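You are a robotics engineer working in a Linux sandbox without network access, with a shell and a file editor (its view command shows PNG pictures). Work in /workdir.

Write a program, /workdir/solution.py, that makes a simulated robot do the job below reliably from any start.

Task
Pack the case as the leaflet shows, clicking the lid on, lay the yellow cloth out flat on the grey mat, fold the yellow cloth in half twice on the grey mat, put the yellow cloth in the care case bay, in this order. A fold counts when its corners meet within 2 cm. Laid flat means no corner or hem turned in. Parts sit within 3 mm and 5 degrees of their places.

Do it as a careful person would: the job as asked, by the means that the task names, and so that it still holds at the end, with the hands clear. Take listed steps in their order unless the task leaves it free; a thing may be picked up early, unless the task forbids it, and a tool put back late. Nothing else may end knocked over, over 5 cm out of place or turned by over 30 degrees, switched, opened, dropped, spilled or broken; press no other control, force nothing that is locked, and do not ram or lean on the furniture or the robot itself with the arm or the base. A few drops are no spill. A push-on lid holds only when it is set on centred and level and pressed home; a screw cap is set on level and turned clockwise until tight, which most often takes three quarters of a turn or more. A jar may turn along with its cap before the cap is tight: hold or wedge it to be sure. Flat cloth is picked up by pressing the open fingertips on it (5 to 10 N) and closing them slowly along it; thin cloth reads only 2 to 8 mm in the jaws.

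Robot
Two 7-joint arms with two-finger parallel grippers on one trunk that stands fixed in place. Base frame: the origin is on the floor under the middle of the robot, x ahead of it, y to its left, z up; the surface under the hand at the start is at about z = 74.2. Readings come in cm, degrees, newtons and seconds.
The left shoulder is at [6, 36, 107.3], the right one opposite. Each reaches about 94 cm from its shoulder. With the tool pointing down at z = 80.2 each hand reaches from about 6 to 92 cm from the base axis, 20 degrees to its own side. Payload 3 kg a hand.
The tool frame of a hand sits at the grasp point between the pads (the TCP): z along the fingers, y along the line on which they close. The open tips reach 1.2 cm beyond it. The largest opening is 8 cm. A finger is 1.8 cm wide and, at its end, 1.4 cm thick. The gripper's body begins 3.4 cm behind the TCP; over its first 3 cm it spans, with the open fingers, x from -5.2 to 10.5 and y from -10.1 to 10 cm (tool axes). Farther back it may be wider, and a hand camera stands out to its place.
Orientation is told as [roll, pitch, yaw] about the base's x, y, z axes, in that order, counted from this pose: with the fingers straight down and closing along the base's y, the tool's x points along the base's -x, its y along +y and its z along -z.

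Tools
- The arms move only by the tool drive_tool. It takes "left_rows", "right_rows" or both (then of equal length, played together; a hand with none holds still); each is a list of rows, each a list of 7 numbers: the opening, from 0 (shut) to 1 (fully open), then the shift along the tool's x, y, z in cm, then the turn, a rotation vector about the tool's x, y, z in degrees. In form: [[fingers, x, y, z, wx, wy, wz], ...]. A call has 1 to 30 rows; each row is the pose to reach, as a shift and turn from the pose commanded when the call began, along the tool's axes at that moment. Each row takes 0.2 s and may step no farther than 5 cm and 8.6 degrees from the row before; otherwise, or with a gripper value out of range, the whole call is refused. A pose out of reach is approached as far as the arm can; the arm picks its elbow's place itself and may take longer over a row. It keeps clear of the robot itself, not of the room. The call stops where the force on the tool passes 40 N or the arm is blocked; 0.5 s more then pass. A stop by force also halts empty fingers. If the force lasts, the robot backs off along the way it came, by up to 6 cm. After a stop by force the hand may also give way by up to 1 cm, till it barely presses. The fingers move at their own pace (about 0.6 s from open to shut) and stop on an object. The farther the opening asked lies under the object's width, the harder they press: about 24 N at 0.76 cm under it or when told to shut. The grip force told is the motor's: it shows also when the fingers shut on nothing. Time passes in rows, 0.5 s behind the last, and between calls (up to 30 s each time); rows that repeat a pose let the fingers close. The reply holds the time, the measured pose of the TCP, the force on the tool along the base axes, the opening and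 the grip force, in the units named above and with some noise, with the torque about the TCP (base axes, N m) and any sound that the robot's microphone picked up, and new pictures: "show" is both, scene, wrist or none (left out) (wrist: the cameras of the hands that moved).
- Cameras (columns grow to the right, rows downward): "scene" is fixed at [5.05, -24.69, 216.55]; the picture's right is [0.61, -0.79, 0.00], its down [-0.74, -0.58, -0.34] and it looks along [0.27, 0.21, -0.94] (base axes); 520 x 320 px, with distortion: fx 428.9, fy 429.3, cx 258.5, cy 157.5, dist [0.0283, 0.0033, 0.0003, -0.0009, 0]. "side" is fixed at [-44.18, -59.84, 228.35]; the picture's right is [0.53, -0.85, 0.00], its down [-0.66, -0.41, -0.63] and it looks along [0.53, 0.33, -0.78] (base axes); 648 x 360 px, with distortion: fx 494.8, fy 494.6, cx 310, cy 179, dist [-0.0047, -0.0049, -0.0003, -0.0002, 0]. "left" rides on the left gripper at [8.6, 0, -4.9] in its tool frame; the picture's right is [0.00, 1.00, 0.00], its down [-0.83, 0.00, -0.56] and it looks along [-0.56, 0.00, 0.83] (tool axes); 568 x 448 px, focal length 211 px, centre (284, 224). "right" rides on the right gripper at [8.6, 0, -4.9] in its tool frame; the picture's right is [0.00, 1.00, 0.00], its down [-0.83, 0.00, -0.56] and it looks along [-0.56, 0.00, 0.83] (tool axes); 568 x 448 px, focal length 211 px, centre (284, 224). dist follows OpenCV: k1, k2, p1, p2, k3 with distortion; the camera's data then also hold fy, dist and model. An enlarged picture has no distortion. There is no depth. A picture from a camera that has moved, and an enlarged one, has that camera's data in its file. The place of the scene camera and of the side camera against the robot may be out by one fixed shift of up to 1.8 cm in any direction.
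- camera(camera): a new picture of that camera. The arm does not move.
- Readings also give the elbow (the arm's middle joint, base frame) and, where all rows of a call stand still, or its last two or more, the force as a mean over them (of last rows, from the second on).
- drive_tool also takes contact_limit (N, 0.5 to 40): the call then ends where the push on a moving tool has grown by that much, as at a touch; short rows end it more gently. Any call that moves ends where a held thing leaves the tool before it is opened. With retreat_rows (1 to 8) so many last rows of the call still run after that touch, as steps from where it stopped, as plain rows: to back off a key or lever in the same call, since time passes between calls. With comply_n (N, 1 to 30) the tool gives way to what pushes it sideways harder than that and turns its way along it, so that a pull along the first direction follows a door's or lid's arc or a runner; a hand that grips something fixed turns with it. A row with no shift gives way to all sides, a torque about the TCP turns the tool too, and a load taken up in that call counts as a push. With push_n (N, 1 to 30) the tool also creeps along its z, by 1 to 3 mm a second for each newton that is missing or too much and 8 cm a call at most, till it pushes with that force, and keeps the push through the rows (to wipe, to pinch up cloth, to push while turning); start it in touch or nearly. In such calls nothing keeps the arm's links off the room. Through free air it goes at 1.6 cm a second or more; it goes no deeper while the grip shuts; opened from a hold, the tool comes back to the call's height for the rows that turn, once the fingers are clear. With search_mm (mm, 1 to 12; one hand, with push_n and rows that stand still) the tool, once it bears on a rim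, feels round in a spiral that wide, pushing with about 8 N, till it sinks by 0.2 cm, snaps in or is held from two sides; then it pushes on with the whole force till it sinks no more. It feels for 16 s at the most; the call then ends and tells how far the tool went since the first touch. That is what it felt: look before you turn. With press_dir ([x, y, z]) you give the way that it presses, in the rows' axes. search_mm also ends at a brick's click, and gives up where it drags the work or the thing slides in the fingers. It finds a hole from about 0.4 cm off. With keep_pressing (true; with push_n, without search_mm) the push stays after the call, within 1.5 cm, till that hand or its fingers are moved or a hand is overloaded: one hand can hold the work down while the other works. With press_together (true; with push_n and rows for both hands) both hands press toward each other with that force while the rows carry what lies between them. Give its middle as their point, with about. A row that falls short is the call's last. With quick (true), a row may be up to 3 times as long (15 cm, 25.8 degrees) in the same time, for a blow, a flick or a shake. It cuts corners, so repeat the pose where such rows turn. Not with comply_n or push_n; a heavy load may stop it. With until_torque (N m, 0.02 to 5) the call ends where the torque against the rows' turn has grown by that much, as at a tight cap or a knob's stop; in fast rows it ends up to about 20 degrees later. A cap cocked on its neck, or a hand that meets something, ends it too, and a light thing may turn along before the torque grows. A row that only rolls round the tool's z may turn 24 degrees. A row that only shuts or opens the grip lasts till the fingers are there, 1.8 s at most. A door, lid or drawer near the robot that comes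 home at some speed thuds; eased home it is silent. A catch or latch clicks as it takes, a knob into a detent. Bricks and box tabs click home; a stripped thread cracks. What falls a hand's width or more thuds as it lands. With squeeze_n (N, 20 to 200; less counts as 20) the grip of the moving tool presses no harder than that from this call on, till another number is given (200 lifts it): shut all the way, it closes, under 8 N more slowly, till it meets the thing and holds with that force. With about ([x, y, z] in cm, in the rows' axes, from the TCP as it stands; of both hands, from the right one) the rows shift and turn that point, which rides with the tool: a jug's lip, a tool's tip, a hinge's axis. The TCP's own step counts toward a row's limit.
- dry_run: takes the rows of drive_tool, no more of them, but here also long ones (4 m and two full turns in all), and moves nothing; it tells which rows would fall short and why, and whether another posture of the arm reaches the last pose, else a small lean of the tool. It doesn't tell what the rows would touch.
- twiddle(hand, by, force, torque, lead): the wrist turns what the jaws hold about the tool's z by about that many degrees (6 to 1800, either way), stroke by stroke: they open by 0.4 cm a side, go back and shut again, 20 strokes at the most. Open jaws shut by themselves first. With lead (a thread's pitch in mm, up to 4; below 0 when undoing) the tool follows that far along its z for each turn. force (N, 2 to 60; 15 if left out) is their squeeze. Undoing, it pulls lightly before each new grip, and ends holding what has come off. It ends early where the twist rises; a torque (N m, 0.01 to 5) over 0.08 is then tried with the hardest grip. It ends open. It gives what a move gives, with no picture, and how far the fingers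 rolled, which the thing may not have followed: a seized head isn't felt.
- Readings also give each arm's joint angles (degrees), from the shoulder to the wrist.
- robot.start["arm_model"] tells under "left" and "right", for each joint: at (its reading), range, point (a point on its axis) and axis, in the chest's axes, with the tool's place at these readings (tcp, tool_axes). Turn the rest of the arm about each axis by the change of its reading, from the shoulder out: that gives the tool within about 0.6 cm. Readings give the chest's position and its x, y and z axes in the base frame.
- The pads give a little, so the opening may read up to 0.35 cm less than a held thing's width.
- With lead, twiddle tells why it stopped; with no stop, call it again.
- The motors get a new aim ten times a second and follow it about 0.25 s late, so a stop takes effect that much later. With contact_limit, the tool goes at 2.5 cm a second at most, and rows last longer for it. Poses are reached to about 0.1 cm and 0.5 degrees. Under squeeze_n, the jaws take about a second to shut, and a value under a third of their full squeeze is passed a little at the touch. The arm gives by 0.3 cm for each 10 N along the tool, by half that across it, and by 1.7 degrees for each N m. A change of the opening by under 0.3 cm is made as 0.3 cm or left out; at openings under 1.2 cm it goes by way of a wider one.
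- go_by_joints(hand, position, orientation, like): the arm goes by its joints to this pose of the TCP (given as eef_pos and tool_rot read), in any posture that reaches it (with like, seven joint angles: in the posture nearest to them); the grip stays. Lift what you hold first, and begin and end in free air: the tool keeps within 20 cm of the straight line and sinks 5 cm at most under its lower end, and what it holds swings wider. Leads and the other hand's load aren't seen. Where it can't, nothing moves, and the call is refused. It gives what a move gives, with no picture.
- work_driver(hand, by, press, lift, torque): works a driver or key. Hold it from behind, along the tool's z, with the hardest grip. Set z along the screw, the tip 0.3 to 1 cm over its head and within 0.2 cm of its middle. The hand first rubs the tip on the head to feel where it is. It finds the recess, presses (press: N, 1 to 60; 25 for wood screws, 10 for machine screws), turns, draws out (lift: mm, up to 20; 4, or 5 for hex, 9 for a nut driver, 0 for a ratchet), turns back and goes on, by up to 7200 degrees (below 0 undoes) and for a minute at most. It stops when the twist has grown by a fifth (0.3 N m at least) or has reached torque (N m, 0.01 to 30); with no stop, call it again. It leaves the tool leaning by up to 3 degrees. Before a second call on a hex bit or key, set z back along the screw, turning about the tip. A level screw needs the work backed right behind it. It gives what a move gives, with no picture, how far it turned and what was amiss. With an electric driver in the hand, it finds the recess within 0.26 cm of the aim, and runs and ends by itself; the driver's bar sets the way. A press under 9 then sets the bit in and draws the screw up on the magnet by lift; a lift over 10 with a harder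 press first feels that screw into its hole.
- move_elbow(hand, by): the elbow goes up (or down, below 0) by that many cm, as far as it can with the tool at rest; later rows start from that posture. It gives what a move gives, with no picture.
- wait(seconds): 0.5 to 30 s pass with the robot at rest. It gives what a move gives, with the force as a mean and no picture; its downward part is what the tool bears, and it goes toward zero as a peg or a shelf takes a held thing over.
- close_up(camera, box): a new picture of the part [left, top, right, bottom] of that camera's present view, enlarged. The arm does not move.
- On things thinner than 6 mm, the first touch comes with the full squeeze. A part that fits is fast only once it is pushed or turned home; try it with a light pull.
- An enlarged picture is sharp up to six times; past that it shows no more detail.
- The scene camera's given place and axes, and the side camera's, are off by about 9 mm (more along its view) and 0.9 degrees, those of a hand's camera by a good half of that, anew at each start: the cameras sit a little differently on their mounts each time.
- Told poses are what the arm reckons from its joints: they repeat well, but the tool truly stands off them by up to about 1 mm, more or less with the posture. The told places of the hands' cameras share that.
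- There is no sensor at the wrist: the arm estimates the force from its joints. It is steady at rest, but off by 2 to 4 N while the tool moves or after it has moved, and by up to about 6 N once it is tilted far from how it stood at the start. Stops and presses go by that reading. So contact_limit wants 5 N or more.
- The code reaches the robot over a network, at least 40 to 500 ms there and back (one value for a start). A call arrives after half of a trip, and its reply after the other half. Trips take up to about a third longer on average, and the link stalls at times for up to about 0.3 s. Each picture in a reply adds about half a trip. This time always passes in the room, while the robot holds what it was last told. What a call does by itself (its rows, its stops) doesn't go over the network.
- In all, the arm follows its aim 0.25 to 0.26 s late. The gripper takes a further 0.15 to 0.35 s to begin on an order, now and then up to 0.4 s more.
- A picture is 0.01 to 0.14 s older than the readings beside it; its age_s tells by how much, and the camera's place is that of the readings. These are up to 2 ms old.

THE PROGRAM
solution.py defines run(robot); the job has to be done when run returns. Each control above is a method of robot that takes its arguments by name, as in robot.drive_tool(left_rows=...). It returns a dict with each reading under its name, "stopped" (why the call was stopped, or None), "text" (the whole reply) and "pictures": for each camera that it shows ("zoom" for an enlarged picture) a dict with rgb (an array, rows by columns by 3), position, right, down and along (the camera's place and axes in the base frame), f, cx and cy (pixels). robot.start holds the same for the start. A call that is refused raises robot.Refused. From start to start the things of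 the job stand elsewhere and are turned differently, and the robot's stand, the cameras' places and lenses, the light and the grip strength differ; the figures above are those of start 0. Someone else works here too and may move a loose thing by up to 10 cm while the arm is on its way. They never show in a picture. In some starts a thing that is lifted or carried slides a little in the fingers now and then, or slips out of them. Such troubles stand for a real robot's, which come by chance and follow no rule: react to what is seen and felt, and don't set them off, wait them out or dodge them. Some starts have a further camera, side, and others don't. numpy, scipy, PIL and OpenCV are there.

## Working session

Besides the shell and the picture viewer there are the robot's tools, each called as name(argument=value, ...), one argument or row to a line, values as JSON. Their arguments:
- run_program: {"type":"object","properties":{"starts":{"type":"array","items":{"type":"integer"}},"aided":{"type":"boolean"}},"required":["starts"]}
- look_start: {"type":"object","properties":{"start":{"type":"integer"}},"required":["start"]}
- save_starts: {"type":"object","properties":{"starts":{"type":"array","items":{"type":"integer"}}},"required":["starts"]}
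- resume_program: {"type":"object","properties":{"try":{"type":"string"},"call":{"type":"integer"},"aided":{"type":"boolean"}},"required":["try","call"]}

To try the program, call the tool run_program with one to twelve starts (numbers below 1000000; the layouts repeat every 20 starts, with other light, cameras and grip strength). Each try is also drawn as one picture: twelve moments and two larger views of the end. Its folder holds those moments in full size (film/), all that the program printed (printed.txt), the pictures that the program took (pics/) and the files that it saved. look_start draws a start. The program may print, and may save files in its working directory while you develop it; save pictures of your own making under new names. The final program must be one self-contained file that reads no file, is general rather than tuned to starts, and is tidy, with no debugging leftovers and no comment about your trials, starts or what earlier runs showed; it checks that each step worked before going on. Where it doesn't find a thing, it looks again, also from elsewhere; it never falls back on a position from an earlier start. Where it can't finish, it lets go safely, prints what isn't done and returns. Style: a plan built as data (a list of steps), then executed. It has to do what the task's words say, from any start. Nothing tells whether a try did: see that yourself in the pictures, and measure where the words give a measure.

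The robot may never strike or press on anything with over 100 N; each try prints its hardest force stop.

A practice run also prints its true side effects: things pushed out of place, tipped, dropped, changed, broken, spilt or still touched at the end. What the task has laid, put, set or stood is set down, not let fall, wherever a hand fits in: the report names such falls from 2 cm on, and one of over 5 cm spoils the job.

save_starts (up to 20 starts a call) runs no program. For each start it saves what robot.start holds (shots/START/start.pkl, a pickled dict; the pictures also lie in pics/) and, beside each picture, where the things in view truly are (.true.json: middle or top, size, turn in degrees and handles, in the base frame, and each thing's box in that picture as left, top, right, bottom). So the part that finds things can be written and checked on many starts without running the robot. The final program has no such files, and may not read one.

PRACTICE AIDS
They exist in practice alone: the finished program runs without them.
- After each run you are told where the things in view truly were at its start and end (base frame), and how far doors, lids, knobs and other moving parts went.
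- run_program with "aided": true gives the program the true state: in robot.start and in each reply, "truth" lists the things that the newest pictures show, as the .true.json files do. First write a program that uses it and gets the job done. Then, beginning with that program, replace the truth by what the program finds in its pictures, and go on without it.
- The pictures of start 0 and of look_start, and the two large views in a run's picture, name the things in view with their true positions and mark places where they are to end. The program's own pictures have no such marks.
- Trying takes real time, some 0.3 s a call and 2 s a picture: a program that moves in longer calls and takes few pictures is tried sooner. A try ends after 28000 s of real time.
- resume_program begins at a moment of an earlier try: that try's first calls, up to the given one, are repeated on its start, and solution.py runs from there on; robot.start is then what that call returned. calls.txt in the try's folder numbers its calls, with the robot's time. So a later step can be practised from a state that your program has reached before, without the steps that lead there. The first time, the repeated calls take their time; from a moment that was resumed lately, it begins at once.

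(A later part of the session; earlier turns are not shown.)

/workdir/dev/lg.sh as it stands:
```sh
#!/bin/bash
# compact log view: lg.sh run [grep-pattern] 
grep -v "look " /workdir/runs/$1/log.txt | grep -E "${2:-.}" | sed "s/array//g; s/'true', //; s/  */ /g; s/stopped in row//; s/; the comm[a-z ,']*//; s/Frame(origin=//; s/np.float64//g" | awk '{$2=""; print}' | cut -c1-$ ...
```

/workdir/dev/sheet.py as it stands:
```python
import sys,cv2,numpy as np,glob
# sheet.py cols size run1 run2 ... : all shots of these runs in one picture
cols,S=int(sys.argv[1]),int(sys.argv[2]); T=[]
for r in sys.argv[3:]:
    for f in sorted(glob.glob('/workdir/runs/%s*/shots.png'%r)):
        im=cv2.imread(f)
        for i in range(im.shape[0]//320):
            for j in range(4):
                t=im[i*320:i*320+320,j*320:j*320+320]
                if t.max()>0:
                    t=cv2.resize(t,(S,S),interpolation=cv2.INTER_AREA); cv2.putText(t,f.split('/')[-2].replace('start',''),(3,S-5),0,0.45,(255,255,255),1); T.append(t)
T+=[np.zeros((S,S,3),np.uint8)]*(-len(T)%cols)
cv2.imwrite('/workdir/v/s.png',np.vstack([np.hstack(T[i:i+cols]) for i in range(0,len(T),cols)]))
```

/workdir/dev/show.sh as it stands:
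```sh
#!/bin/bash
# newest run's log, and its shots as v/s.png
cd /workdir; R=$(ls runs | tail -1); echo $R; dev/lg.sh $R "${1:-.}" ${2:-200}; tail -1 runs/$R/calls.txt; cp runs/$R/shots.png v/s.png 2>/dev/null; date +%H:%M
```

resume_program(
  try="036_start0",
  call=247,
  aided=true,
)

```text
start 0: the program ran to its end; ended at 581 s after 38 calls; force stops 0; side effects: none; picture: runs/038_start0/film.png
truly, at the start (base frame, cm): polish bottle middle [37.8, 37.2, 78.4], turned -79.0 degrees; wax tin middle [44.9, 41.0, 75.8], turned 169.0 degrees; rouge stick middle [46.4, 23.5, 77.0], turned -100.0 degrees; wax brush middle [54.3, 19.7, 77.8], turned 28.0 degrees; red lid middle [35.2, 18.0, 74.6], turned -126.0 degrees; yellow cloth middle [58.6, 31.5, 75.8], its own corners [[55.6, 42.4, 74.1], [55.5, 33.3, 74.1], [69.1, 23.7, 74.1], [48.5, 27.6, 74.1]], 30% lying open; grey mat top [51.0, -3.5, 74.2], turned -90.0 degrees; care case bay top [44.1, -36.0, 74.6], turned -90.0 degrees; pine care case middle [48.0, -36.0, 75.7], turned -90.0 degrees; leaflet middle [79.4, -28.9, 87.3], turned -107.0 degrees
truly, at the end (base frame, cm): polish bottle middle [58.0, -27.4, 78.9], turned -80.0 degrees; wax tin middle [58.1, -33.9, 76.4], turned -42.0 degrees; rouge stick middle [58.0, -40.1, 77.6], turned -100.0 degrees; wax brush middle [58.0, -44.9, 78.4], turned -22.0 degrees; red lid middle [58.1, -33.9, 77.9], turned -126.0 degrees; yellow cloth middle [50.2, -3.6, 74.7], its own corners [[58.6, 2.7, 74.8], [56.8, 3.1, 74.4], [58.3, 1.0, 74.7], [55.4, 3.8, 74.4]], 27% lying open; grey mat top [51.0, -3.5, 74.2], turned -90.0 degrees; care case bay top [44.1, -36.0, 74.6], turned -90.0 degrees; leaflet middle [79.4, -28.9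, 87.3], turned -107.0 degrees
```

```bash
cd /workdir && dev/show.sh . 260
```

```text
038_start0
504.6  restored 009_start0 ([50.92, -3.45]), yaw=0.0)
506.2  strip area 439.07 sides [29.54 14.49 29.35 14.14] flaw [0.23 0.29 0.24 0.81] bend [0.17 0.17 0.64 0.18] [[36.4, -9.7], [65.9, -9.5], [65.6, 5.0], [36.2, 4.4]]
506.2  strip [[36.1,4.7,0.1],[65.4,4.6,0.1],[65.9,5.1,0.2],[36.4,4.5,0.3]] 0.53 1.2 {12:0.7,03:0.4}
506.2  [51.52 4.98] [51.73 -9.7 ]
519.8  press ('l', ([ 51.51, 2.98, -90.24, 0. ]), ([ 0. , -0.04, 0.23]), (2.5))
522.6  nudged [[36.0,4.7,0.1],[65.4,4.6,0.1],[65.4,4.6,0.2],[37.0,4.1,0.4]] 0.51 1.4 {12:0.1,03:1.2}
524.7  hem2 [51.51 4.71] [-0.01 -1. ]
533.2  strip area 431.74 sides [29.14 14.28 29.01 14.26] flaw [0.28 0.28 0.37 0.26] bend [0.14 0.36 0.37 0.19] [[36.3, -9.9], [65.4, -9.8], [65.2, 4.4], [36.2, 4.4]]
533.2  strip [[36.0,4.7,0.1],[65.4,4.6,0.1],[65.4,4.6,0.2],[37.0,4.1,0.4]] 0.51 1.4 {12:0.1,03:1.2}
547.4  press ('l', ([ 51.51, 4.91, -90.24, 0. ]), ([-0.03, -0.04, 0.16]), (3.5)) ('r', ([ 51.73, -8.62, 90. , -14. ]), ([-0.02, 0.05, 0.14]), (4.4))
556.3  pinch [('left', 0.16), ('right', 0.18)]
556.3  pinched [[36.9,4.5,0.1],[63.2,4.4,0.1],[63.8,3.2,0.2],[37.7,3.8,0.3]] 0.45 4.4 {12:1.3,03:1.1}
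562.6  hung [[62.8,2.8,2.6],[62.4,3.9,7.4],[64.6,2.4,6.0],[62.1,3.5,4.9]] 0.12 19.2 {01:4.9,02:3.9,12:3.0,03:2.5,13:2.5,23:2.9}
562.6  [(0.16, ([ 0.1, 0.6, -1.9])), (0.18, ([0.1, 0.5, 0.9]))]
569.3  laid [[58.7,2.6,0.6],[56.8,2.9,0.2],[58.2,0.7,0.6],[55.4,3.8,0.2]] 0.26 3.8 {01:2.0,02:2.0,12:2.6,03:3.5,13:1.7,23:4.2}
580.7  packet area 219.49 sides [12.99 14.04 15.52 13.83] flaw [1.25 0.47 1.15 1.75] bend [0.38 0.31 1.17 0.77] [[43.4, -10.8], [56.4, -11.2], [58.3, 2.7], [42.8, 3.1]]
580.7  packet [[58.6,2.7,0.6],[56.8,3.1,0.2],[58.3,1.0,0.5],[55.4,3.8,0.2]] 0.27 3.1 {01:1.9,02:1.7,12:2.6,03:3.4,13:1.6,23:4.0}
285 580.9 s close_up
02:43
```

View /workdir/v/s.png

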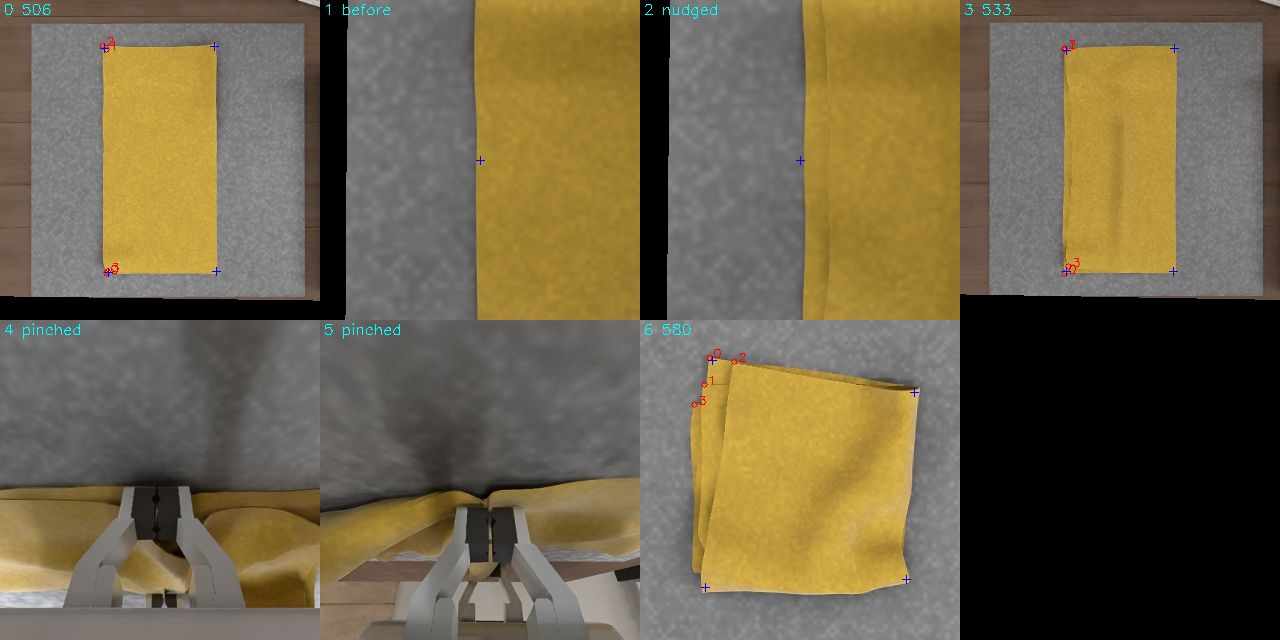

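```bash
cd /workdir && for r in 026 027 028 029 030 031 032 033 034 035; do echo "== $r"; grep -v -e look -e restored runs/${r}_start0/log.txt | cut -c1-170 | tail -14; done; ls runs/02[6-9]_start0/shots.png runs/03[0-5]_start0/shots.png
```

```text
== 026
 443.6  215    area 849.56 True
 443.6  215    tip [ 38.25 -18.  ] 44 angle 90 0.11 true 0 0.18
 443.6  215    tip [ 67.47 -17.57] 139 angle 86 0.07 true 1 0.04
 443.6  215    tip [67.01 11.82] -133 angle 83 0.12 true 2 0.35
 443.6  215    tip [38.82 10.53] -47 angle 91 0.11 true 3 0.66
 450.1  229 pressed None [(np.float64(0.11000000000000232), array([-2.4, -0.4,  9.7])), (np.float64(0.1900000000000006), array([ 0.2, -1. ,  1.4]))]
 452.9  239 dragged None [(array([0.19, 0.17]), np.float64(0.13999999999998924), array([3.3, 3.7, 8. ])), (array([ 0.12, -0.1 ]), np.float64(0.1900000000000006), array([ 
 454.1  243 drag near [[35.7, -18.0, 74.8], [65.3, -16.5, 74.9], [64.9, 12.5, 74.3], [35.6, 11.5, 74.3]] open 0.99 top 74.9
 460.7  251 near [[35.7, -18.0, 74.8], [65.3, -16.5, 74.9], [64.9, 12.5, 74.3], [35.6, 11.5, 74.3]] open 0.99 top 74.9
 460.7  251    area 859.56 True
 460.7  251    tip [ 35.78 -17.94] 46 angle 83 0.07 true 0 0.1
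 460.7  251    tip [ 65.32 -16.28] 138 angle 87 0.08 true 1 0.22
 460.7  251    tip [64.8  12.21] -133 angle 84 0.08 true 2 0.31
 460.7  251    tip [35.85 11.53] -47 angle 90 0.14 true 3 0.25
== 027
 478.1   81 pinch2  None {'right': np.float64(0.09), 'left': np.float64(0.13)} None [0.65, 0.58] -> [0.2, 0.23]
 483.0   93 arc [[37.2, -18.4, 74.7], [38.4, -16.2, 74.5], [38.9, 11.3, 75.1], [37.2, 11.1, 74.3]] open 0.44 top 76.4
 483.0   93    gaps {'10': 2.5, '32': 1.9}
 483.0   93 None [0.23, 0.2]
 487.6  105 released [[37.2, -18.4, 74.7], [39.4, -16.4, 74.6], [39.4, 10.6, 74.5], [37.2, 11.1, 74.3]] open 0.44 top 76.2
 487.6  105    gaps {'10': 3.0, '32': 2.3}
 494.5  112 fold [[37.2, -18.4, 74.7], [39.4, -16.4, 74.6], [39.4, 10.6, 74.5], [37.2, 11.1, 74.3]] open 0.44 top 76.2
 494.5  112    area 365.26 True
 494.5  112    tip [ 35.19 -17.8 ] 42 angle 91 0.24 true 0 2.09
 494.5  112    tip [ 47.88 -17.75] 135 angle 90 0.05 true 1 8.58
 494.5  112    tip [45.76 11.44] -133 angle 85 0.13 true 2 6.42
 494.5  112    tip [38.04 11.38] -79 angle 153 0.77 true 3 0.89
 494.5  112    tip [34.18  9.45] -33 angle 115 0.77 true 3 3.44
== 028
 477.5   48 pinch2  None {'right': np.float64(0.11), 'left': np.float64(0.11)} None [0.65, 0.65] -> [0.18, 0.18]
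 477.5   48 pinched [[37.1, -17.3, 74.8], [63.7, -14.7, 74.5], [63.5, 10.9, 74.5], [37.1, 11.6, 74.3]] open 0.97 top 76.0
 477.5   48    gaps {}
 482.4   70 arc [[36.4, -17.4, 74.8], [36.9, -16.3, 75.6], [37.0, 9.9, 75.7], [37.0, 11.6, 74.3]] open 0.51 top 77.2
 482.4   70    gaps {'10': 1.4, '32': 2.2}
 482.4   70 None [0.16, 0.18]
 487.7   88 released [[36.4, -17.4, 74.5], [35.7, -16.6, 75.6], [34.3, 11.1, 75.0], [37.1, 11.6, 74.3]] open 0.54 top 76.1
 487.7   88    gaps {'10': 1.5, '32': 2.9}
 499.9  107 fold [[36.4, -17.4, 74.5], [35.7, -16.6, 75.6], [34.3, 11.1, 75.0], [37.1, 11.6, 74.3]] open 0.54 top 76.1
 499.9  107    area 461.6 True
 499.9  107    tip [ 36.03 -17.89] 57 angle 98 0.46 true 0 0.62
 499.9  107    tip [ 48.92 -17.81] 131 angle 86 0.09 true 0 12.53
 499.9  107    tip [49.43 12.  ] -131 angle 89 0.08 true 3 12.33
 499.9  107    tip [34.12 11.12] -42 angle 100 0.4 true 2 0.18
== 029
 513.9  101    gaps {'32': 6.9}
 517.7  110 end [[32.4, -8.8, 74.2], [39.9, 2.0, 76.1], [33.2, 6.6, 75.5], [38.8, 10.4, 74.3]] open 0.33 top 77.8
 517.7  110    gaps {'21': 8.1, '31': 8.7, '32': 6.9}
 521.6  120 released [[31.9, -8.8, 74.1], [39.2, 1.5, 74.5], [33.2, 6.6, 75.5], [38.8, 10.4, 74.3]] open 0.36 top 78.4
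 521.6  120    gaps {'21': 7.9, '31': 8.9, '32': 6.9}
 524.1  124 fold 2 [[31.9, -8.8, 74.1], [39.2, 1.5, 74.5], [33.2, 6.6, 75.5], [38.8, 10.4, 74.3]] open 0.36 top 78.4
 524.1  124    area 292.07 True
 524.1  124    tip [ 34.68 -11.46] 69 angle 108 0.18 true 0 3.85
 524.1  124    tip [49.07 -5.37] 148 angle 115 0.12 true 1 12.03
 524.1  124    tip [49.07  9.27] -140 angle 91 0.2 true 3 10.33
 524.1  124    tip [39.09 10.36] -68 angle 115 0.81 true 3 0.3
 524.1  124    tip [32.77  6.84] -42 angle 96 0.12 true 2 0.49
 524.1  124    tip [33.36 -3.44] 6 angle 174 1.19 true 0 5.56
 524.1  124    tip [32.34 -8.3 ] -4 angle 99 0.14 true 0 0.67
== 030
 511.1  107 pinch2 across 10N None {'right': np.float64(0.22)} stopped in row 13 (right hand): the force on the tool passed its limit at 40 N (the readings are from after
 511.1  107    pinched [[36.4, -17.4, 74.4], [36.5, -17.7, 75.8], [33.1, 9.2, 74.3], [36.8, 10.9, 74.3]] open 0.53 top 76.1
 512.8  111    lifted [[36.4, -17.4, 74.4], [36.5, -17.8, 75.8], [33.1, 9.2, 74.3], [36.8, 10.9, 74.3]] open 0.53 top 76.1
 512.8  111    w 0.0
 527.4  138     STOP stopped in row 3 (left hand): the force on the tool passed its limit at 40 N (the readings are from after the  None
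 530.4  151 pinch2 along edge 4cm 20N None {'left': np.float64(0.24)} stopped in row 2 (left hand): the force on the tool passed its limit at 40 N (the readings are from 
 530.4  151    pinched [[36.4, -17.4, 74.4], [36.5, -17.8, 75.8], [33.4, 9.4, 74.3], [36.7, 10.9, 74.3]] open 0.53 top 76.1
 532.1  152    lifted [[36.4, -17.4, 74.4], [36.5, -17.8, 75.8], [33.4, 9.4, 74.3], [36.7, 10.9, 74.3]] open 0.53 top 76.1
 532.1  152    w 0.0
 556.2  196     STOP stopped in row 3 (right hand): the held thing left the tool; the commanded pose is now the measured one None
 556.2  196 pinch2 interior 3cm 10N None {'right': np.float64(0.13)} None [0.56] -> [0.0]
 556.2  196    pinched [[36.3, -17.3, 74.6], [36.4, -17.1, 75.9], [33.6, 9.2, 74.3], [36.8, 10.8, 74.3]] open 0.51 top 76.1
 557.9  199    lifted [[36.3, -17.3, 74.6], [36.4, -17.1, 75.9], [33.6, 9.2, 74.3], [36.8, 10.8, 74.3]] open 0.51 top 76.1
 557.9  199    w 0.0
== 031
 481.3   55 hung [[35.4, -14.9, 79.2], [64.8, -12.9, 79.3], [65.3, -11.2, 78.9], [36.2, -13.5, 79.3]] open 0.07 top 93.9
 481.3   55    gaps {'21': 1.8, '30': 1.6}
 481.3   55 None [(0.22, array([-0.1,  0.1, -0.4])), (0.22, array([ 0.5,  0.9, -0.7]))]
 485.8   72 laid [[35.9, -10.3, 75.0], [65.5, -8.6, 75.1], [65.8, -8.7, 74.7], [36.2, -9.9, 74.6]] open 0.48 top 76.8
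 485.8   72    gaps {'21': 0.5, '30': 0.6}
 485.8   72 None [(0.22, array([-0.6,  0. , -0.3])), (0.22, array([ 0.4, -1.3,  0. ]))]
 489.5   83 released [[36.0, -10.3, 75.1], [65.5, -8.6, 75.1], [65.8, -8.7, 74.7], [36.2, -9.9, 74.6]] open 0.52 top 75.1
 489.5   83    gaps {'21': 0.5, '30': 0.7}
 495.6   90 fold [[36.0, -10.3, 75.1], [65.5, -8.6, 75.1], [65.8, -8.7, 74.7], [36.2, -9.9, 74.6]] open 0.52 top 75.1
 495.6   90    area 435.09 True
 495.6   90    tip [ 35.87 -10.15] 46 angle 87 0.06 true 0 0.2
 495.6   90    tip [65.64 -8.49] 140 angle 89 0.07 true 1 0.18
 495.6   90    tip [64.86  5.77] -132 angle 92 0.07 true 1 14.39
 495.6   90    tip [35.84  4.31] -44 angle 89 0.11 true 3 14.22
== 032
 532.0  215 None [(0.2, array([ 0.8, -0.3, -1.2])), (0.22, array([ 0.6,  1.2, -0.5]))]
 536.8  241 laid [[44.6, -10.0, 74.9], [46.5, -8.3, 74.3], [44.6, 0.1, 74.3], [40.1, 3.2, 75.6]] open 0.28 top 78.7
 536.8  241    gaps {'10': 2.6, '21': 8.6, '32': 5.6}
 536.8  241 None [(0.2, array([-2.2, -1.8,  4.7])), (0.22, array([0.2, 0.6, 1.9]))]
 541.5  259 released [[44.4, -10.1, 75.0], [46.5, -8.3, 74.3], [44.6, 0.1, 74.4], [39.9, 3.5, 75.1]] open 0.3 top 78.7
 541.5  259    gaps {'10': 2.9, '21': 8.6, '32': 5.8}
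 549.5  269 fold [[44.4, -10.1, 75.0], [46.5, -8.3, 74.3], [44.6, 0.1, 74.4], [39.9, 3.5, 75.1]] open 0.3 top 78.7
 549.5  269    area 253.37 True
 549.5  269    tip [41.11  0.96] 42 angle 151 0.91 true 3 2.81
 549.5  269    tip [44.47 -9.85] 48 angle 89 0.09 true 0 0.26
 549.5  269    tip [58.5  -8.65] 142 angle 89 0.08 true 1 12.0
 549.5  269    tip [56.06  5.48] -135 angle 133 0.59 true 2 12.66
 549.5  269    tip [44.03  9.62] -58 angle 90 0.57 true 3 7.39
 549.5  269    tip [39.91  4.6 ] -31 angle 63 0.91 true 3 1.1
== 033
 531.4   98    gaps {'10': 3.7, '20': 3.4, '21': 2.4, '30': 1.3, '31': 3.2, '32': 2.3}
 531.4   98 None [(0.2, array([ 0.1, -0.1, -1.8])), (0.27, array([-0.8,  1.2, -0.7]))]
 535.7  115 laid [[43.9, -8.2, 75.1], [47.2, -7.0, 74.2], [45.1, -9.3, 74.3], [44.6, -8.7, 74.7]] open 0.24 top 77.9
 535.7  115    gaps {'10': 3.6, '20': 1.8, '21': 3.1, '30': 0.9, '31': 3.1, '32': 0.9}
 535.7  115 None [(0.2, array([-0.3, -1.3,  4.6])), (0.29, array([-1. ,  2.2,  1. ]))]
 539.7  129 released [[43.8, -8.1, 75.3], [47.1, -6.9, 74.2], [45.0, -9.2, 74.3], [44.4, -8.6, 74.7]] open 0.25 top 77.9
 539.7  129    gaps {'10': 3.7, '20': 1.9, '21': 3.1, '30': 1.0, '31': 3.2, '32': 0.9}
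 547.9  139 fold [[43.8, -8.1, 75.3], [47.1, -6.9, 74.2], [45.0, -9.2, 74.3], [44.4, -8.6, 74.7]] open 0.25 top 77.9
 547.9  139    area 211.69 True
 547.9  139    tip [43.93 -7.92] 44 angle 100 0.47 true 0 0.22
 547.9  139    tip [58.48 -8.74] 135 angle 90 0.14 true 1 11.52
 547.9  139    tip [56.7   6.02] -116 angle 97 0.17 true 1 16.1
 547.9  139    tip [50.74  5.79] -89 angle 174 0.48 true 1 13.21
 547.9  139    tip [44.25  5.13] -43 angle 90 0.38 true 1 12.36
== 034
 484.4   85 laid [[34.9, 16.9, 74.1], [64.6, 18.4, 74.1], [64.8, 18.7, 74.1], [35.4, 16.8, 74.4]] open 0.48 top 77.0
 484.4   85    gaps {'21': 0.4, '30': 0.6}
 484.4   85 None [(0.22, array([0.2, 0.9, 0.1])), (0.22, array([-0.2,  0.5, -0.2]))]
 487.9   95 released [[34.9, 17.0, 74.1], [64.6, 18.4, 74.1], [64.8, 18.7, 74.1], [35.4, 16.8, 74.4]] open 0.52 top 74.9
 487.9   95    gaps {'21': 0.4, '30': 0.6}
 494.9  103 fold [[34.9, 17.0, 74.1], [64.6, 18.4, 74.1], [64.8, 18.7, 74.1], [35.4, 16.8, 74.4]] open 0.52 top 74.9
 494.9  103    area 439.19 True
 494.9  103    tip [36.09  2.62] 48 angle 90 0.07 true 3 14.2
 494.9  103    tip [65.09  4.27] 138 angle 89 0.07 true 1 14.14
 494.9  103    tip [64.73 18.7 ] -134 angle 89 0.09 true 2 0.07
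 494.9  103    tip [35.12 16.67] -36 angle 87 0.26 true 3 0.31
 510.8  161 gather p None {'left': (0.22, 3), 'right': (0.12, 5)} None [1.33, 1.26] [(0.22, np.float64(4.9)), (0.83, np.float64(5.4))] -> [0.22, 0.2]
 510.8  161 pinched [[35.9, 16.2, 74.1], [64.1, 17.9, 74.1], [62.6, 18.8, 74.1], [37.5, 16.3, 74.4]] open 0.47 top 76.5
 510.8  161    gaps {'21': 1.7, '30': 1.6}
== 035
 530.2  122 laid [[42.8, -7.7, 75.0], [45.4, -7.8, 74.2], [44.6, -8.2, 74.3], [44.1, -9.2, 74.8]] open 0.26 top 77.6
 530.2  122    gaps {'10': 2.7, '20': 2.0, '21': 0.9, '30': 2.0, '31': 2.0, '32': 1.2}
 530.2  122 None [(0.18, array([-2.5, -2.4,  6.8])), (0.23, array([-0.1,  3.2,  0.1]))]
 534.3  137     STOP stopped in row 3 (left hand): the arm was blocked (arm near the other arm); the commanded pose is now the meas None
 534.3  137 released [[42.9, -7.9, 75.3], [45.4, -7.8, 74.2], [44.7, -8.1, 74.3], [44.2, -9.1, 74.9]] open 0.28 top 77.0
 534.3  137    gaps {'10': 2.7, '20': 2.1, '21': 0.8, '30': 1.8, '31': 1.9, '32': 1.3}
 543.2  151 fold [[42.9, -7.9, 75.3], [45.4, -7.8, 74.2], [44.7, -8.1, 74.3], [44.2, -9.1, 74.9]] open 0.28 top 77.0
 543.2  151    area 224.28 True
 543.2  151    tip [45.08 -9.17] 65 angle 131 0.58 true 3 0.88
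 543.2  151    tip [57.91 -8.67] 136 angle 92 0.07 true 1 12.54
 543.2  151    tip [58.04  5.45] -128 angle 85 0.3 true 1 18.31
 543.2  151    tip [47.9   6.45] -91 angle 158 0.64 true 1 14.47
 543.2  151    tip [44.02  5.2 ] -39 angle 108 0.74 true 1 13.07
 543.2  151    tip [42.93 -7.58] 26 angle 122 0.68 true 0 0.32
runs/026_start0/shots.png
runs/027_start0/shots.png
runs/028_start0/shots.png
runs/029_start0/shots.png
runs/030_start0/shots.png
runs/031_start0/shots.png
runs/032_start0/shots.png
runs/033_start0/shots.png
runs/034_start0/shots.png
runs/035_start0/shots.png
```

```bash
cd /workdir && for r in 032 033 034 035; do echo "== $r"; grep -v -e look -e restored -e tip -e area runs/${r}_start0/log.txt | cut -c1-210 | grep -v gaps | tail -12; done; python3 dev/sheet.py 4 320 033 035 2>&1 | tail -1
```

```text
== 032
 506.2  133 nudge {'right': (0.28, 5)} None
 506.2  133 nudged  [[36.3, -10.3, 75.2], [65.2, -8.3, 75.0], [65.8, -8.7, 74.6], [36.3, -9.9, 74.6]] open 0.52 top 75.2
 525.7  188 pinch2  None {'right': (0.25, 5), 'left': (0.24, 4)} None [0.22, 0.2] -> [0.22, 0.2]
 525.7  188 pinched [[38.3, -9.9, 75.0], [63.5, -8.4, 75.0], [65.5, -8.4, 74.5], [36.5, -8.9, 75.1]] open 0.46 top 76.7
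 532.0  215 hung [[39.2, -8.7, 78.9], [43.2, -7.9, 79.2], [44.6, 0.6, 74.3], [37.9, 0.5, 74.3]] open 0.13 top 93.6
 532.0  215 None [(0.2, array([ 0.8, -0.3, -1.2])), (0.22, array([ 0.6,  1.2, -0.5]))]
 536.8  241 laid [[44.6, -10.0, 74.9], [46.5, -8.3, 74.3], [44.6, 0.1, 74.3], [40.1, 3.2, 75.6]] open 0.28 top 78.7
 536.8  241 None [(0.2, array([-2.2, -1.8,  4.7])), (0.22, array([0.2, 0.6, 1.9]))]
 541.5  259 released [[44.4, -10.1, 75.0], [46.5, -8.3, 74.3], [44.6, 0.1, 74.4], [39.9, 3.5, 75.1]] open 0.3 top 78.7
 549.5  269 fold [[44.4, -10.1, 75.0], [46.5, -8.3, 74.3], [44.6, 0.1, 74.4], [39.9, 3.5, 75.1]] open 0.3 top 78.7
== 033
 506.4   25 nudge {'right': (0.19, 3)} None
 506.4   25 nudged  [[37.1, -10.1, 75.3], [65.0, -7.3, 75.1], [65.8, -8.7, 74.6], [36.3, -9.9, 74.7]] open 0.52 top 76.0
 527.2   86 pinch2 p None {'right': (0.2, 3), 'left': (0.23, 3)} stopped in row 9 (right hand): the force on the tool passed its limit at 40 N (the readings are from after the stop); the commanded pose is now t
 527.2   86 pinched [[38.6, -9.7, 75.1], [63.2, -7.9, 75.0], [63.6, -9.4, 74.6], [38.7, -10.2, 74.7]] open 0.43 top 78.2
 531.4   98 hung [[39.6, -8.6, 79.4], [43.2, -7.8, 79.6], [42.7, -10.1, 79.2], [40.5, -9.5, 79.3]] open 0.1 top 93.9
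 531.4   98 None [(0.2, array([ 0.1, -0.1, -1.8])), (0.27, array([-0.8,  1.2, -0.7]))]
 535.7  115 laid [[43.9, -8.2, 75.1], [47.2, -7.0, 74.2], [45.1, -9.3, 74.3], [44.6, -8.7, 74.7]] open 0.24 top 77.9
 535.7  115 None [(0.2, array([-0.3, -1.3,  4.6])), (0.29, array([-1. ,  2.2,  1. ]))]
 539.7  129 released [[43.8, -8.1, 75.3], [47.1, -6.9, 74.2], [45.0, -9.2, 74.3], [44.4, -8.6, 74.7]] open 0.25 top 77.9
 547.9  139 fold [[43.8, -8.1, 75.3], [47.1, -6.9, 74.2], [45.0, -9.2, 74.3], [44.4, -8.6, 74.7]] open 0.25 top 77.9
== 034
 476.2   49 gather  None {'right': (0.11, 4), 'left': (0.15, 5)} None [1.22, 1.21] [(0.32, np.float64(5.4)), (0.22, np.float64(6.0))] -> [0.22, 0.22]
 480.5   65 hung [[35.7, 19.1, 78.5], [65.1, 21.7, 78.8], [65.7, 23.4, 78.9], [36.5, 20.3, 78.6]] open 0.1 top 93.4
 480.5   65 None [(0.22, array([ 0.9,  0.3, -0.7])), (0.22, array([ 0.2,  2. , -0.5]))]
 484.4   85 laid [[34.9, 16.9, 74.1], [64.6, 18.4, 74.1], [64.8, 18.7, 74.1], [35.4, 16.8, 74.4]] open 0.48 top 77.0
 484.4   85 None [(0.22, array([0.2, 0.9, 0.1])), (0.22, array([-0.2,  0.5, -0.2]))]
 487.9   95 released [[34.9, 17.0, 74.1], [64.6, 18.4, 74.1], [64.8, 18.7, 74.1], [35.4, 16.8, 74.4]] open 0.52 top 74.9
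 494.9  103 fold [[34.9, 17.0, 74.1], [64.6, 18.4, 74.1], [64.8, 18.7, 74.1], [35.4, 16.8, 74.4]] open 0.52 top 74.9
 510.8  161 gather p None {'left': (0.22, 3), 'right': (0.12, 5)} None [1.33, 1.26] [(0.22, np.float64(4.9)), (0.83, np.float64(5.4))] -> [0.22, 0.2]
 510.8  161 pinched [[35.9, 16.2, 74.1], [64.1, 17.9, 74.1], [62.6, 18.8, 74.1], [37.5, 16.3, 74.4]] open 0.47 top 76.5
== 035
 495.9    2 [50.77 -9.47] [ 0.06 -1.  ] [50.33  5.04] [-0.06  1.  ]
 506.4   30 nudge {'right': (0.18, 4)} None
 506.4   30 nudged  [[36.3, -10.4, 75.0], [65.3, -8.3, 75.0], [65.8, -8.7, 74.6], [36.4, -9.9, 74.8]] open 0.52 top 75.4
 522.1   84 gather p None {'right': (0.14, 3), 'left': (0.18, 4)} None [1.17, 1.42] [(0.25, np.float64(10.7)), (1.06, np.float64(4.4))] -> [0.23, 0.43]
 522.1   84 pinched [[38.2, -10.3, 74.8], [62.9, -8.7, 75.0], [63.6, -9.2, 74.5], [38.4, -10.2, 74.6]] open 0.45 top 78.1
 526.3  104 hung [[38.4, -8.1, 79.0], [41.9, -7.6, 78.7], [40.9, -8.8, 78.6], [39.2, -9.0, 78.9]] open 0.11 top 93.4
 526.3  104 None [(0.18, array([ 0.9, -0.6, -0.8])), (0.23, array([ 0.5,  0.5, -1. ]))]
 530.2  122 laid [[42.8, -7.7, 75.0], [45.4, -7.8, 74.2], [44.6, -8.2, 74.3], [44.1, -9.2, 74.8]] open 0.26 top 77.6
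 530.2  122 None [(0.18, array([-2.5, -2.4,  6.8])), (0.23, array([-0.1,  3.2,  0.1]))]
 534.3  137     STOP stopped in row 3 (left hand): the arm was blocked (arm near the other arm); the commanded pose is now the meas None
 534.3  137 released [[42.9, -7.9, 75.3], [45.4, -7.8, 74.2], [44.7, -8.1, 74.3], [44.2, -9.1, 74.9]] open 0.28 top 77.0
 543.2  151 fold [[42.9, -7.9, 75.3], [45.4, -7.8, 74.2], [44.7, -8.1, 74.3], [44.2, -9.1, 74.9]] open 0.28 top 77.0
```

View /workdir/v/s.png

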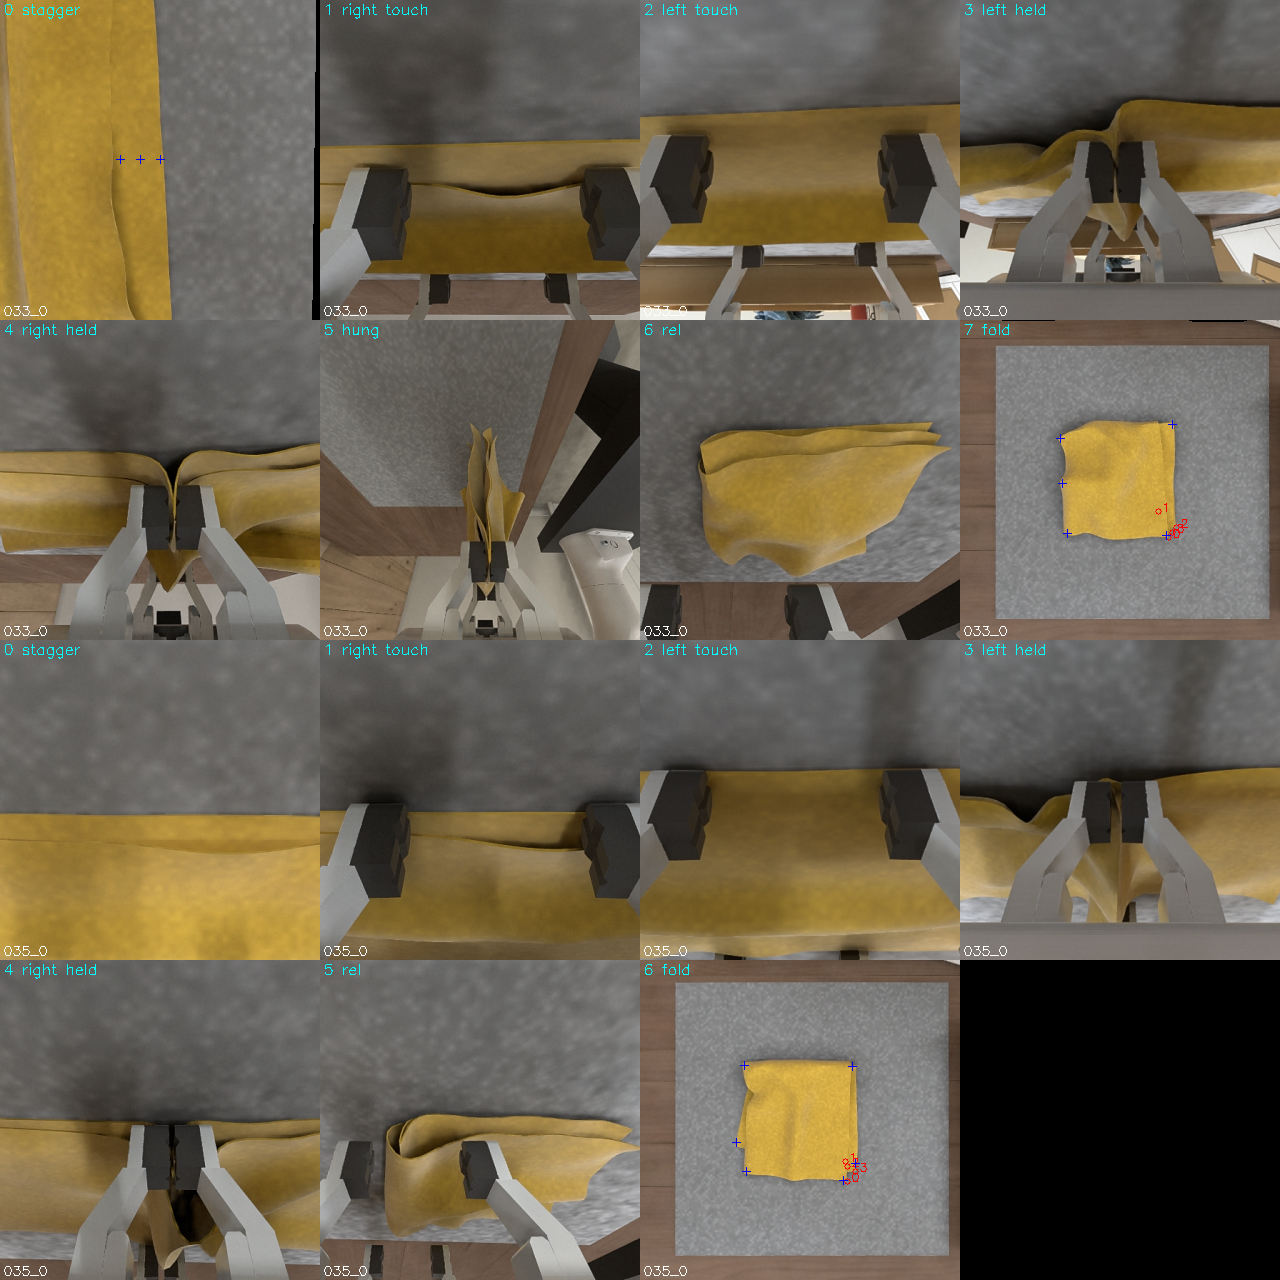

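```bash
cd /workdir && ls runs/035_start0 runs/035_start0/pics | head -40; cat dev/c3.py; cat dev/chead2.py; python3 - <<'E'
import json,glob
for r in ('033','035'):
  for f in sorted(glob.glob(f'/workdir/runs/{r}_start0/pics/*.json'))[-12:]:
    d=json.load(open(f)); print(r,f.split('/')[-1],d.get('position'),d.get('along'))
E
```

```text
runs/035_start0:
calls.txt
film
film.png
log.txt
look001.pkl
look002.pkl
pics
printed.txt
shots.png
solution.py

runs/035_start0/pics:
296_zoom.json
296_zoom.png
297_scene.json
297_scene.png
298_zoom.json
298_zoom.png
303_zoom.json
303_zoom.png
306_zoom.json
306_zoom.png
307_zoom.json
307_zoom.png
311_zoom.json
311_zoom.png
313_zoom.json
313_zoom.png
318_zoom.json
318_zoom.png
321_zoom.json
321_zoom.png
V={'base':(1.8,0,3,7,2),'slow':(1.8,0,3,7,8),'hard':(1.8,0,3,10,4),'w5':(2.5,0,5,7,5),'w7':(3.2,0,7,7,3.5),'plow':(1.4,0,5.5,5,3),
'diag':(2.4,90,5,7,4),'in5':(5,0,5,7,5),'in75':(5,0,7.5,7,3),'light':(1.8,0,3,4,8),'w5f':(2.5,0,5,10,1),'tip':(1.1,0,2.4,7,4)}
def run(robot):
    s=which(robot); bench=quick_bench(robot); rig=bench.rig; dr=Draper(bench); M=bench.mat.origin; T=bench.table
    bench.park('right'); names=list(V); k=[0,1,3,4,5,6,7,10,12,13,16,17].index(s)
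    def corner(i):
        C=cloth_truth(); c=C[i,:2]; bench.fly('left',dr.place('left',c-[2,0],T+14,0),rest=1)
        p=rig.look('left',C[i],9); o=Outline(p,C[i],T+.3,12); C=cloth_truth()
        t=near_tip(o.tips(),C[i]); off=np.linalg.norm(t.xy-C[i,:2]); t.xy=C[i,:2]
        if off>1.6: note('no tip',off); t.inward=unit(where('yellow cloth')[:2]-t.xy)
        return t
    i=2; t=corner(i)
    for opening in(4,5):
        if slow_pinch(dr,'left',t.xy+2.2*t.inward,wrap(bearing(t.inward),180),opening,tag='table',pics=False): break
    n=0
    while n<6:
        h=rig.pose('left'); y=h[3]; L=M+[9,7]
        rig.go('left',raised(h,T+25),dr.place('left',L,T+42,y),step=4,smooth=True,rest=1)
        rig.go('left',dr.place('left',L+[0,2],T+36,y),dr.place('left',L+[0,30],T+5,y),dr.place('left',L+[0,38],T+2.5,y),step=4,smooth=True)
        dr.release(['left'],5); i=(i+2)%4
        while True:
            name=names[(k+5*n)%12]; n+=1; inset,ang,opening,push,rate=V[name]
            t=corner(i); on=bench.floor_at(t.xy+3*t.inward)>T; C=cloth_truth()
            ok=slow_pinch(dr,'left',t.xy+inset*t.inward,wrap(bearing(t.inward)+ang+30,180)-30,opening,push,rate,tag='%s a%d z%.1f %s'%(name,t.angle,C[i,2]-74,'mat' if on else 'tab'),pics=False,lift=2.5)
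            note('    after',cloth_truth()[i]-C[i]); hand_snap('left',name,rig.pose('left')[:3],5)
            if ok or n>=8: break
def cloth_note(tag):
    t=truth('yellow cloth') or _SEEN.get('yellow cloth')
    if not t: return
    C=np.array(t['own_corners']); g={'%d%d'%(j,i):round(float(np.linalg.norm(C[i]-C[j])),1) for i in range(4) for j in range(i) if np.linalg.norm(C[i]-C[j])<6}
    note(tag,str((C-[0,0,74.2]).round(1).tolist()).replace(' ',''),t['lies_open'],round(t['top_z']-74.2,1),str(g).replace(' ','').replace("'",''))
def true_corner(xy):
    C=cloth_truth(); d=np.linalg.norm(C[:,:2]-xy,axis=1); return 'true %d %.1f'%(np.argmin(d),d.min()) if np.isfinite(d).all() else ''
def shown(picture,outline):
    ext=np.abs(outline.points-outline.centre).max()
    show_top(picture,outline.centre,'%d'%_RIG[0].state['clock'],11 if ext<10 else 21 if ext<19 else 26,marks=[t.xy for t in outline.tips()])
def dims(outline,tag):
    c=outline.corners(); P=list(zip(c,c[1:]+c[:1]))
    note(tag,'area',outline.area,'sides',np.array([np.linalg.norm(a.xy-b.xy) for a,b in P]),'flaw',np.array([t.flaw for t in c]),'bend',np.array([outline.bend(a,b) for a,b in P]),np.array([t.xy for t in c]).round(1).tolist()); cloth_note(tag)
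033 296_zoom.json [50.92, -3.57, 114.0] [0.1571, 0.0039, -0.9876]
033 297_scene.json [5.05, -24.69, 216.55] [0.2669, 0.2075, -0.9411]
033 303_zoom.json [50.88, -9.28, 96.2] [0.0017, 0.3277, -0.9448]
033 306_zoom.json [50.95, -17.53, 78.65] [-0.0027, 0.723, -0.6908]
033 307_zoom.json [50.6, 13.61, 78.26] [0.0014, -0.7553, -0.6554]
033 312_zoom.json [50.66, 13.59, 79.05] [0.0075, -0.762, -0.6475]
033 313_zoom.json [50.83, -17.48, 79.46] [0.0019, 0.7214, -0.6925]
033 315_right.json [40.85, -17.54, 96.18] [0.0026, 0.7206, -0.6934]
033 319_zoom.json [56.81, -17.48, 87.65] [0.0018, 0.7215, -0.6924]
033 322_zoom.json [50.9, -3.4, 113.98] [0.1582, 0.0046, -0.9874]
035 296_zoom.json [50.92, -3.57, 114.0] [0.1571, 0.0039, -0.9876]
035 297_scene.json [5.05, -24.69, 216.55] [0.2669, 0.2075, -0.9411]
035 298_zoom.json [50.93, -3.57, 113.98] [0.1566, 0.0036, -0.9877]
035 303_zoom.json [51.33, -16.69, 84.83] [-0.0333, 0.5603, -0.8277]
035 306_zoom.json [51.38, -18.24, 80.43] [-0.0341, 0.561, -0.8272]
035 307_zoom.json [50.02, 13.53, 80.41] [0.0351, -0.5634, -0.8254]
035 311_zoom.json [49.93, 13.5, 81.31] [0.0339, -0.5586, -0.8288]
035 313_zoom.json [51.42, -18.25, 80.96] [-0.0369, 0.5618, -0.8265]
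035 318_zoom.json [57.34, -18.38, 82.98] [-0.0345, 0.5629, -0.8258]
035 321_zoom.json [50.9, -3.37, 113.96] [0.1626, 0.0006, -0.9867]
```

```bash
cd /workdir && for r in 033 035; do awk '/^def run/{f=1} f' runs/${r}_start0/solution.py; done; grep -n -A22 "^def gather" runs/035_start0/solution.py; grep -v -e look -e tip runs/035_start0/log.txt | head -8 | cut -c1-200
```

```text
def run(robot):
    bench=restore(robot); rig=bench.rig; dr=Draper(bench); M=bench.mat.origin; T=bench.mat_top
    E=np.array([50.85,-9.35]); F=np.array([50.35,5.04])
    nudge(dr,'right',E+[0,1.5],90,[0,2.5],opening=6.5)
    show_top(bench.view('right',at(E,T),22,90,15,9,True),E,'stagger',8,marks=[E,E+[0,1],E+[0,2]])
    if not pinch2(dr,{'right':(E+[0,1.1],90,(12,0,0)),'left':(F-[0,0.9],-90,(-15,0,0))},lift=.8,tag='p'): note('missed')
    gaps('pinched')
    for h in HANDS: hand_snap(h,h+' held',rig.pose(h)[:3],6)
    B={h:rig.pose(h) for h in HANDS}; w=np.array([1.,0]); S=lambda d,z:shifted(dr,B,d*w,T+z,True)
    r=through(rig,S(-4,10),S(-10,19),step=2.5,smooth=True,rest=3); C=gaps('hung'); note(r,[(rig.width(h),rig.force(h)) for h in HANDS]); hand_snap('right','hung')
    if C[:,2].min()<76: return
    r=through(rig,S(-8,15),S(2,5),S(6,TIP+1.3),step=2.,smooth=True,rest=1); gaps('laid'); note(r,[(rig.width(h),rig.force(h)) for h in HANDS])
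    dr.release(HANDS,4.); gaps('released')
    hand_snap('right','rel',at(M,T),12)
    top_view(dr,'fold')
def run(robot):
    bench=restore(robot); rig=bench.rig; dr=Draper(bench); M=bench.mat.origin; T=bench.mat_top
    p=rig.look('right',at(M,T),24); o=Outline(p,M,T+.15); tips=o.tips()
    a,b,c,d=[near_tip(tips,M+v).xy for v in ([-15,-7],[15,-7],[-15,7],[15,7])]
    E,n=edge_at(o,(a+b)/2,None); F,m=edge_at(o,(c+d)/2,None); note(E,n,F,m)
    yaw=bearing(-n)
    nudge(dr,'right',E+n*(.9-1.0),yaw,-1.2*n,opening=5.)
    hand_snap('right','stagger',at(E,T),5)
    if not gather(dr,{'right':(E+n*(.9-.65),yaw),'left':(F+m*(.9-1.),bearing(-m))},lift=.8,tag='p'): note('missed')
    C=gaps('pinched')
    for h in HANDS: hand_snap(h,h+' held',rig.pose(h)[:3],6)
    if drape(dr,[1,0],-7.3,True):
        hand_snap('right','rel',at(M,T),12); top_view(dr,'fold')
1643:def gather(dr,spots,opening=5.,push=7,rate=1.5,lift=1.0,tag='',last=1.3):
1644-    """like pinch2, but the last of the closing is done rising"""
1645-    bench,rig=dr.bench,dr.rig
1646-    for h in spots: rig.opening[h]=opening
1647-    F={h:bench.floor_at(m[0]) for h,m in spots.items()}
1648-    P={h:lean_place(dr,h,m[0],F[h]+TIP,*m[1:]) for h,m in spots.items()}
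1649-    top=bench.mat_top+10
1650-    up={h:TIP*np.cos(np.radians(np.hypot(*P[h][4:])))+.9*abs(np.sin(np.radians(np.hypot(*P[h][4:])))) for h in P}
1651-    r=through(rig,{h:raised(rig.pose(h),max(top,rig.pose(h)[2])) for h in P},{h:raised(P[h],top) for h in P},{h:raised(P[h],F[h]+up[h]+2) for h in P},{h:raised(P[h],F[h]+up[h]+.35) for h in P},step=4,rest=1)
1652-    rig.play({h:[rig.pose(h)]*5 for h in P},push_n=4); z={h:(round(float(rig.pose(h)[2]-F[h]-up[h]),2),round(rig.force(h)[2])) for h in P}
1653-    if tag:
1654-        for h in P: hand_snap(h,h+' touch',rig.pose(h)[:3]-[0,0,1],4.5)
1655-    O=np.linspace(opening,last,2+int(rate*(opening-last))).tolist()+[last]*2
1656-    rig.state=rig.robot.drive_tool(**{h+'_rows':[[o/8]+[0.]*6 for o in O] for h in P},push_n=push); w=[rig.width(h) for h in P]; st=rig.state['stopped']
1657-    for h in P: rig.opening[h]=0
1658-    rig.play({h:[raised(rig.pose(h),rig.pose(h)[2]+.12)]*4 for h in P}); w2=[(rig.width(h),rig.force(h)[2]) for h in P]
1659-    rig.move({h:[raised(rig.pose(h),rig.pose(h)[2]+lift)] for h in P},step=1,rest=2)
1660-    note('gather',tag,r,z,st,w,w2,'->',[rig.width(h) for h in P]); return all(rig.width(h)>.09 for h in P)
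1661-def drape(dr,way,hem,keep=False,drag=3.,end=TIP+1.):
1662-    """hands hold a fold line; hem = where (along way, from the hands' line now) the hems are to end"""
1663-    rig=dr.rig; T=dr.bench.mat_top; B={h:rig.pose(h) for h in HANDS}; w=np.array(way,float); S=lambda d,z:shifted(dr,B,d*w,T+z,keep)
1664-    r=through(rig,S((hem-drag)*.3,10),S(hem-drag,18.5),step=2.5,smooth=True,rest=3); C=gaps('hung'); note(r,[(rig.width(h),rig.force(h)) for h in HANDS])
1665-    if C[:,2].min()<76: hand_snap('right','hung'); return False
 495.9    1 restored 009_start0 Frame(origin=array([50.92, -3.45]), yaw=0.0)
 495.9    2 [50.77 -9.47] [ 0.06 -1.  ] [50.33  5.04] [-0.06  1.  ]
 506.4   30 nudge {'right': (0.18, 4)} None
 506.4   30 nudged  [[36.3, -10.4, 75.0], [65.3, -8.3, 75.0], [65.8, -8.7, 74.6], [36.4, -9.9, 74.8]] open 0.52 top 75.4
 506.4   30    gaps {'21': 0.8, '30': 0.5}
 522.1   84 gather p None {'right': (0.14, 3), 'left': (0.18, 4)} None [1.17, 1.42] [(0.25, np.float64(10.7)), (1.06, np.float64(4.4))] -> [0.23, 0.43]
 522.1   84 pinched [[38.2, -10.3, 74.8], [62.9, -8.7, 75.0], [63.6, -9.2, 74.5], [38.4, -10.2, 74.6]] open 0.45 top 78.1
 522.1   84    gaps {'21': 1.0, '30': 0.3}
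```

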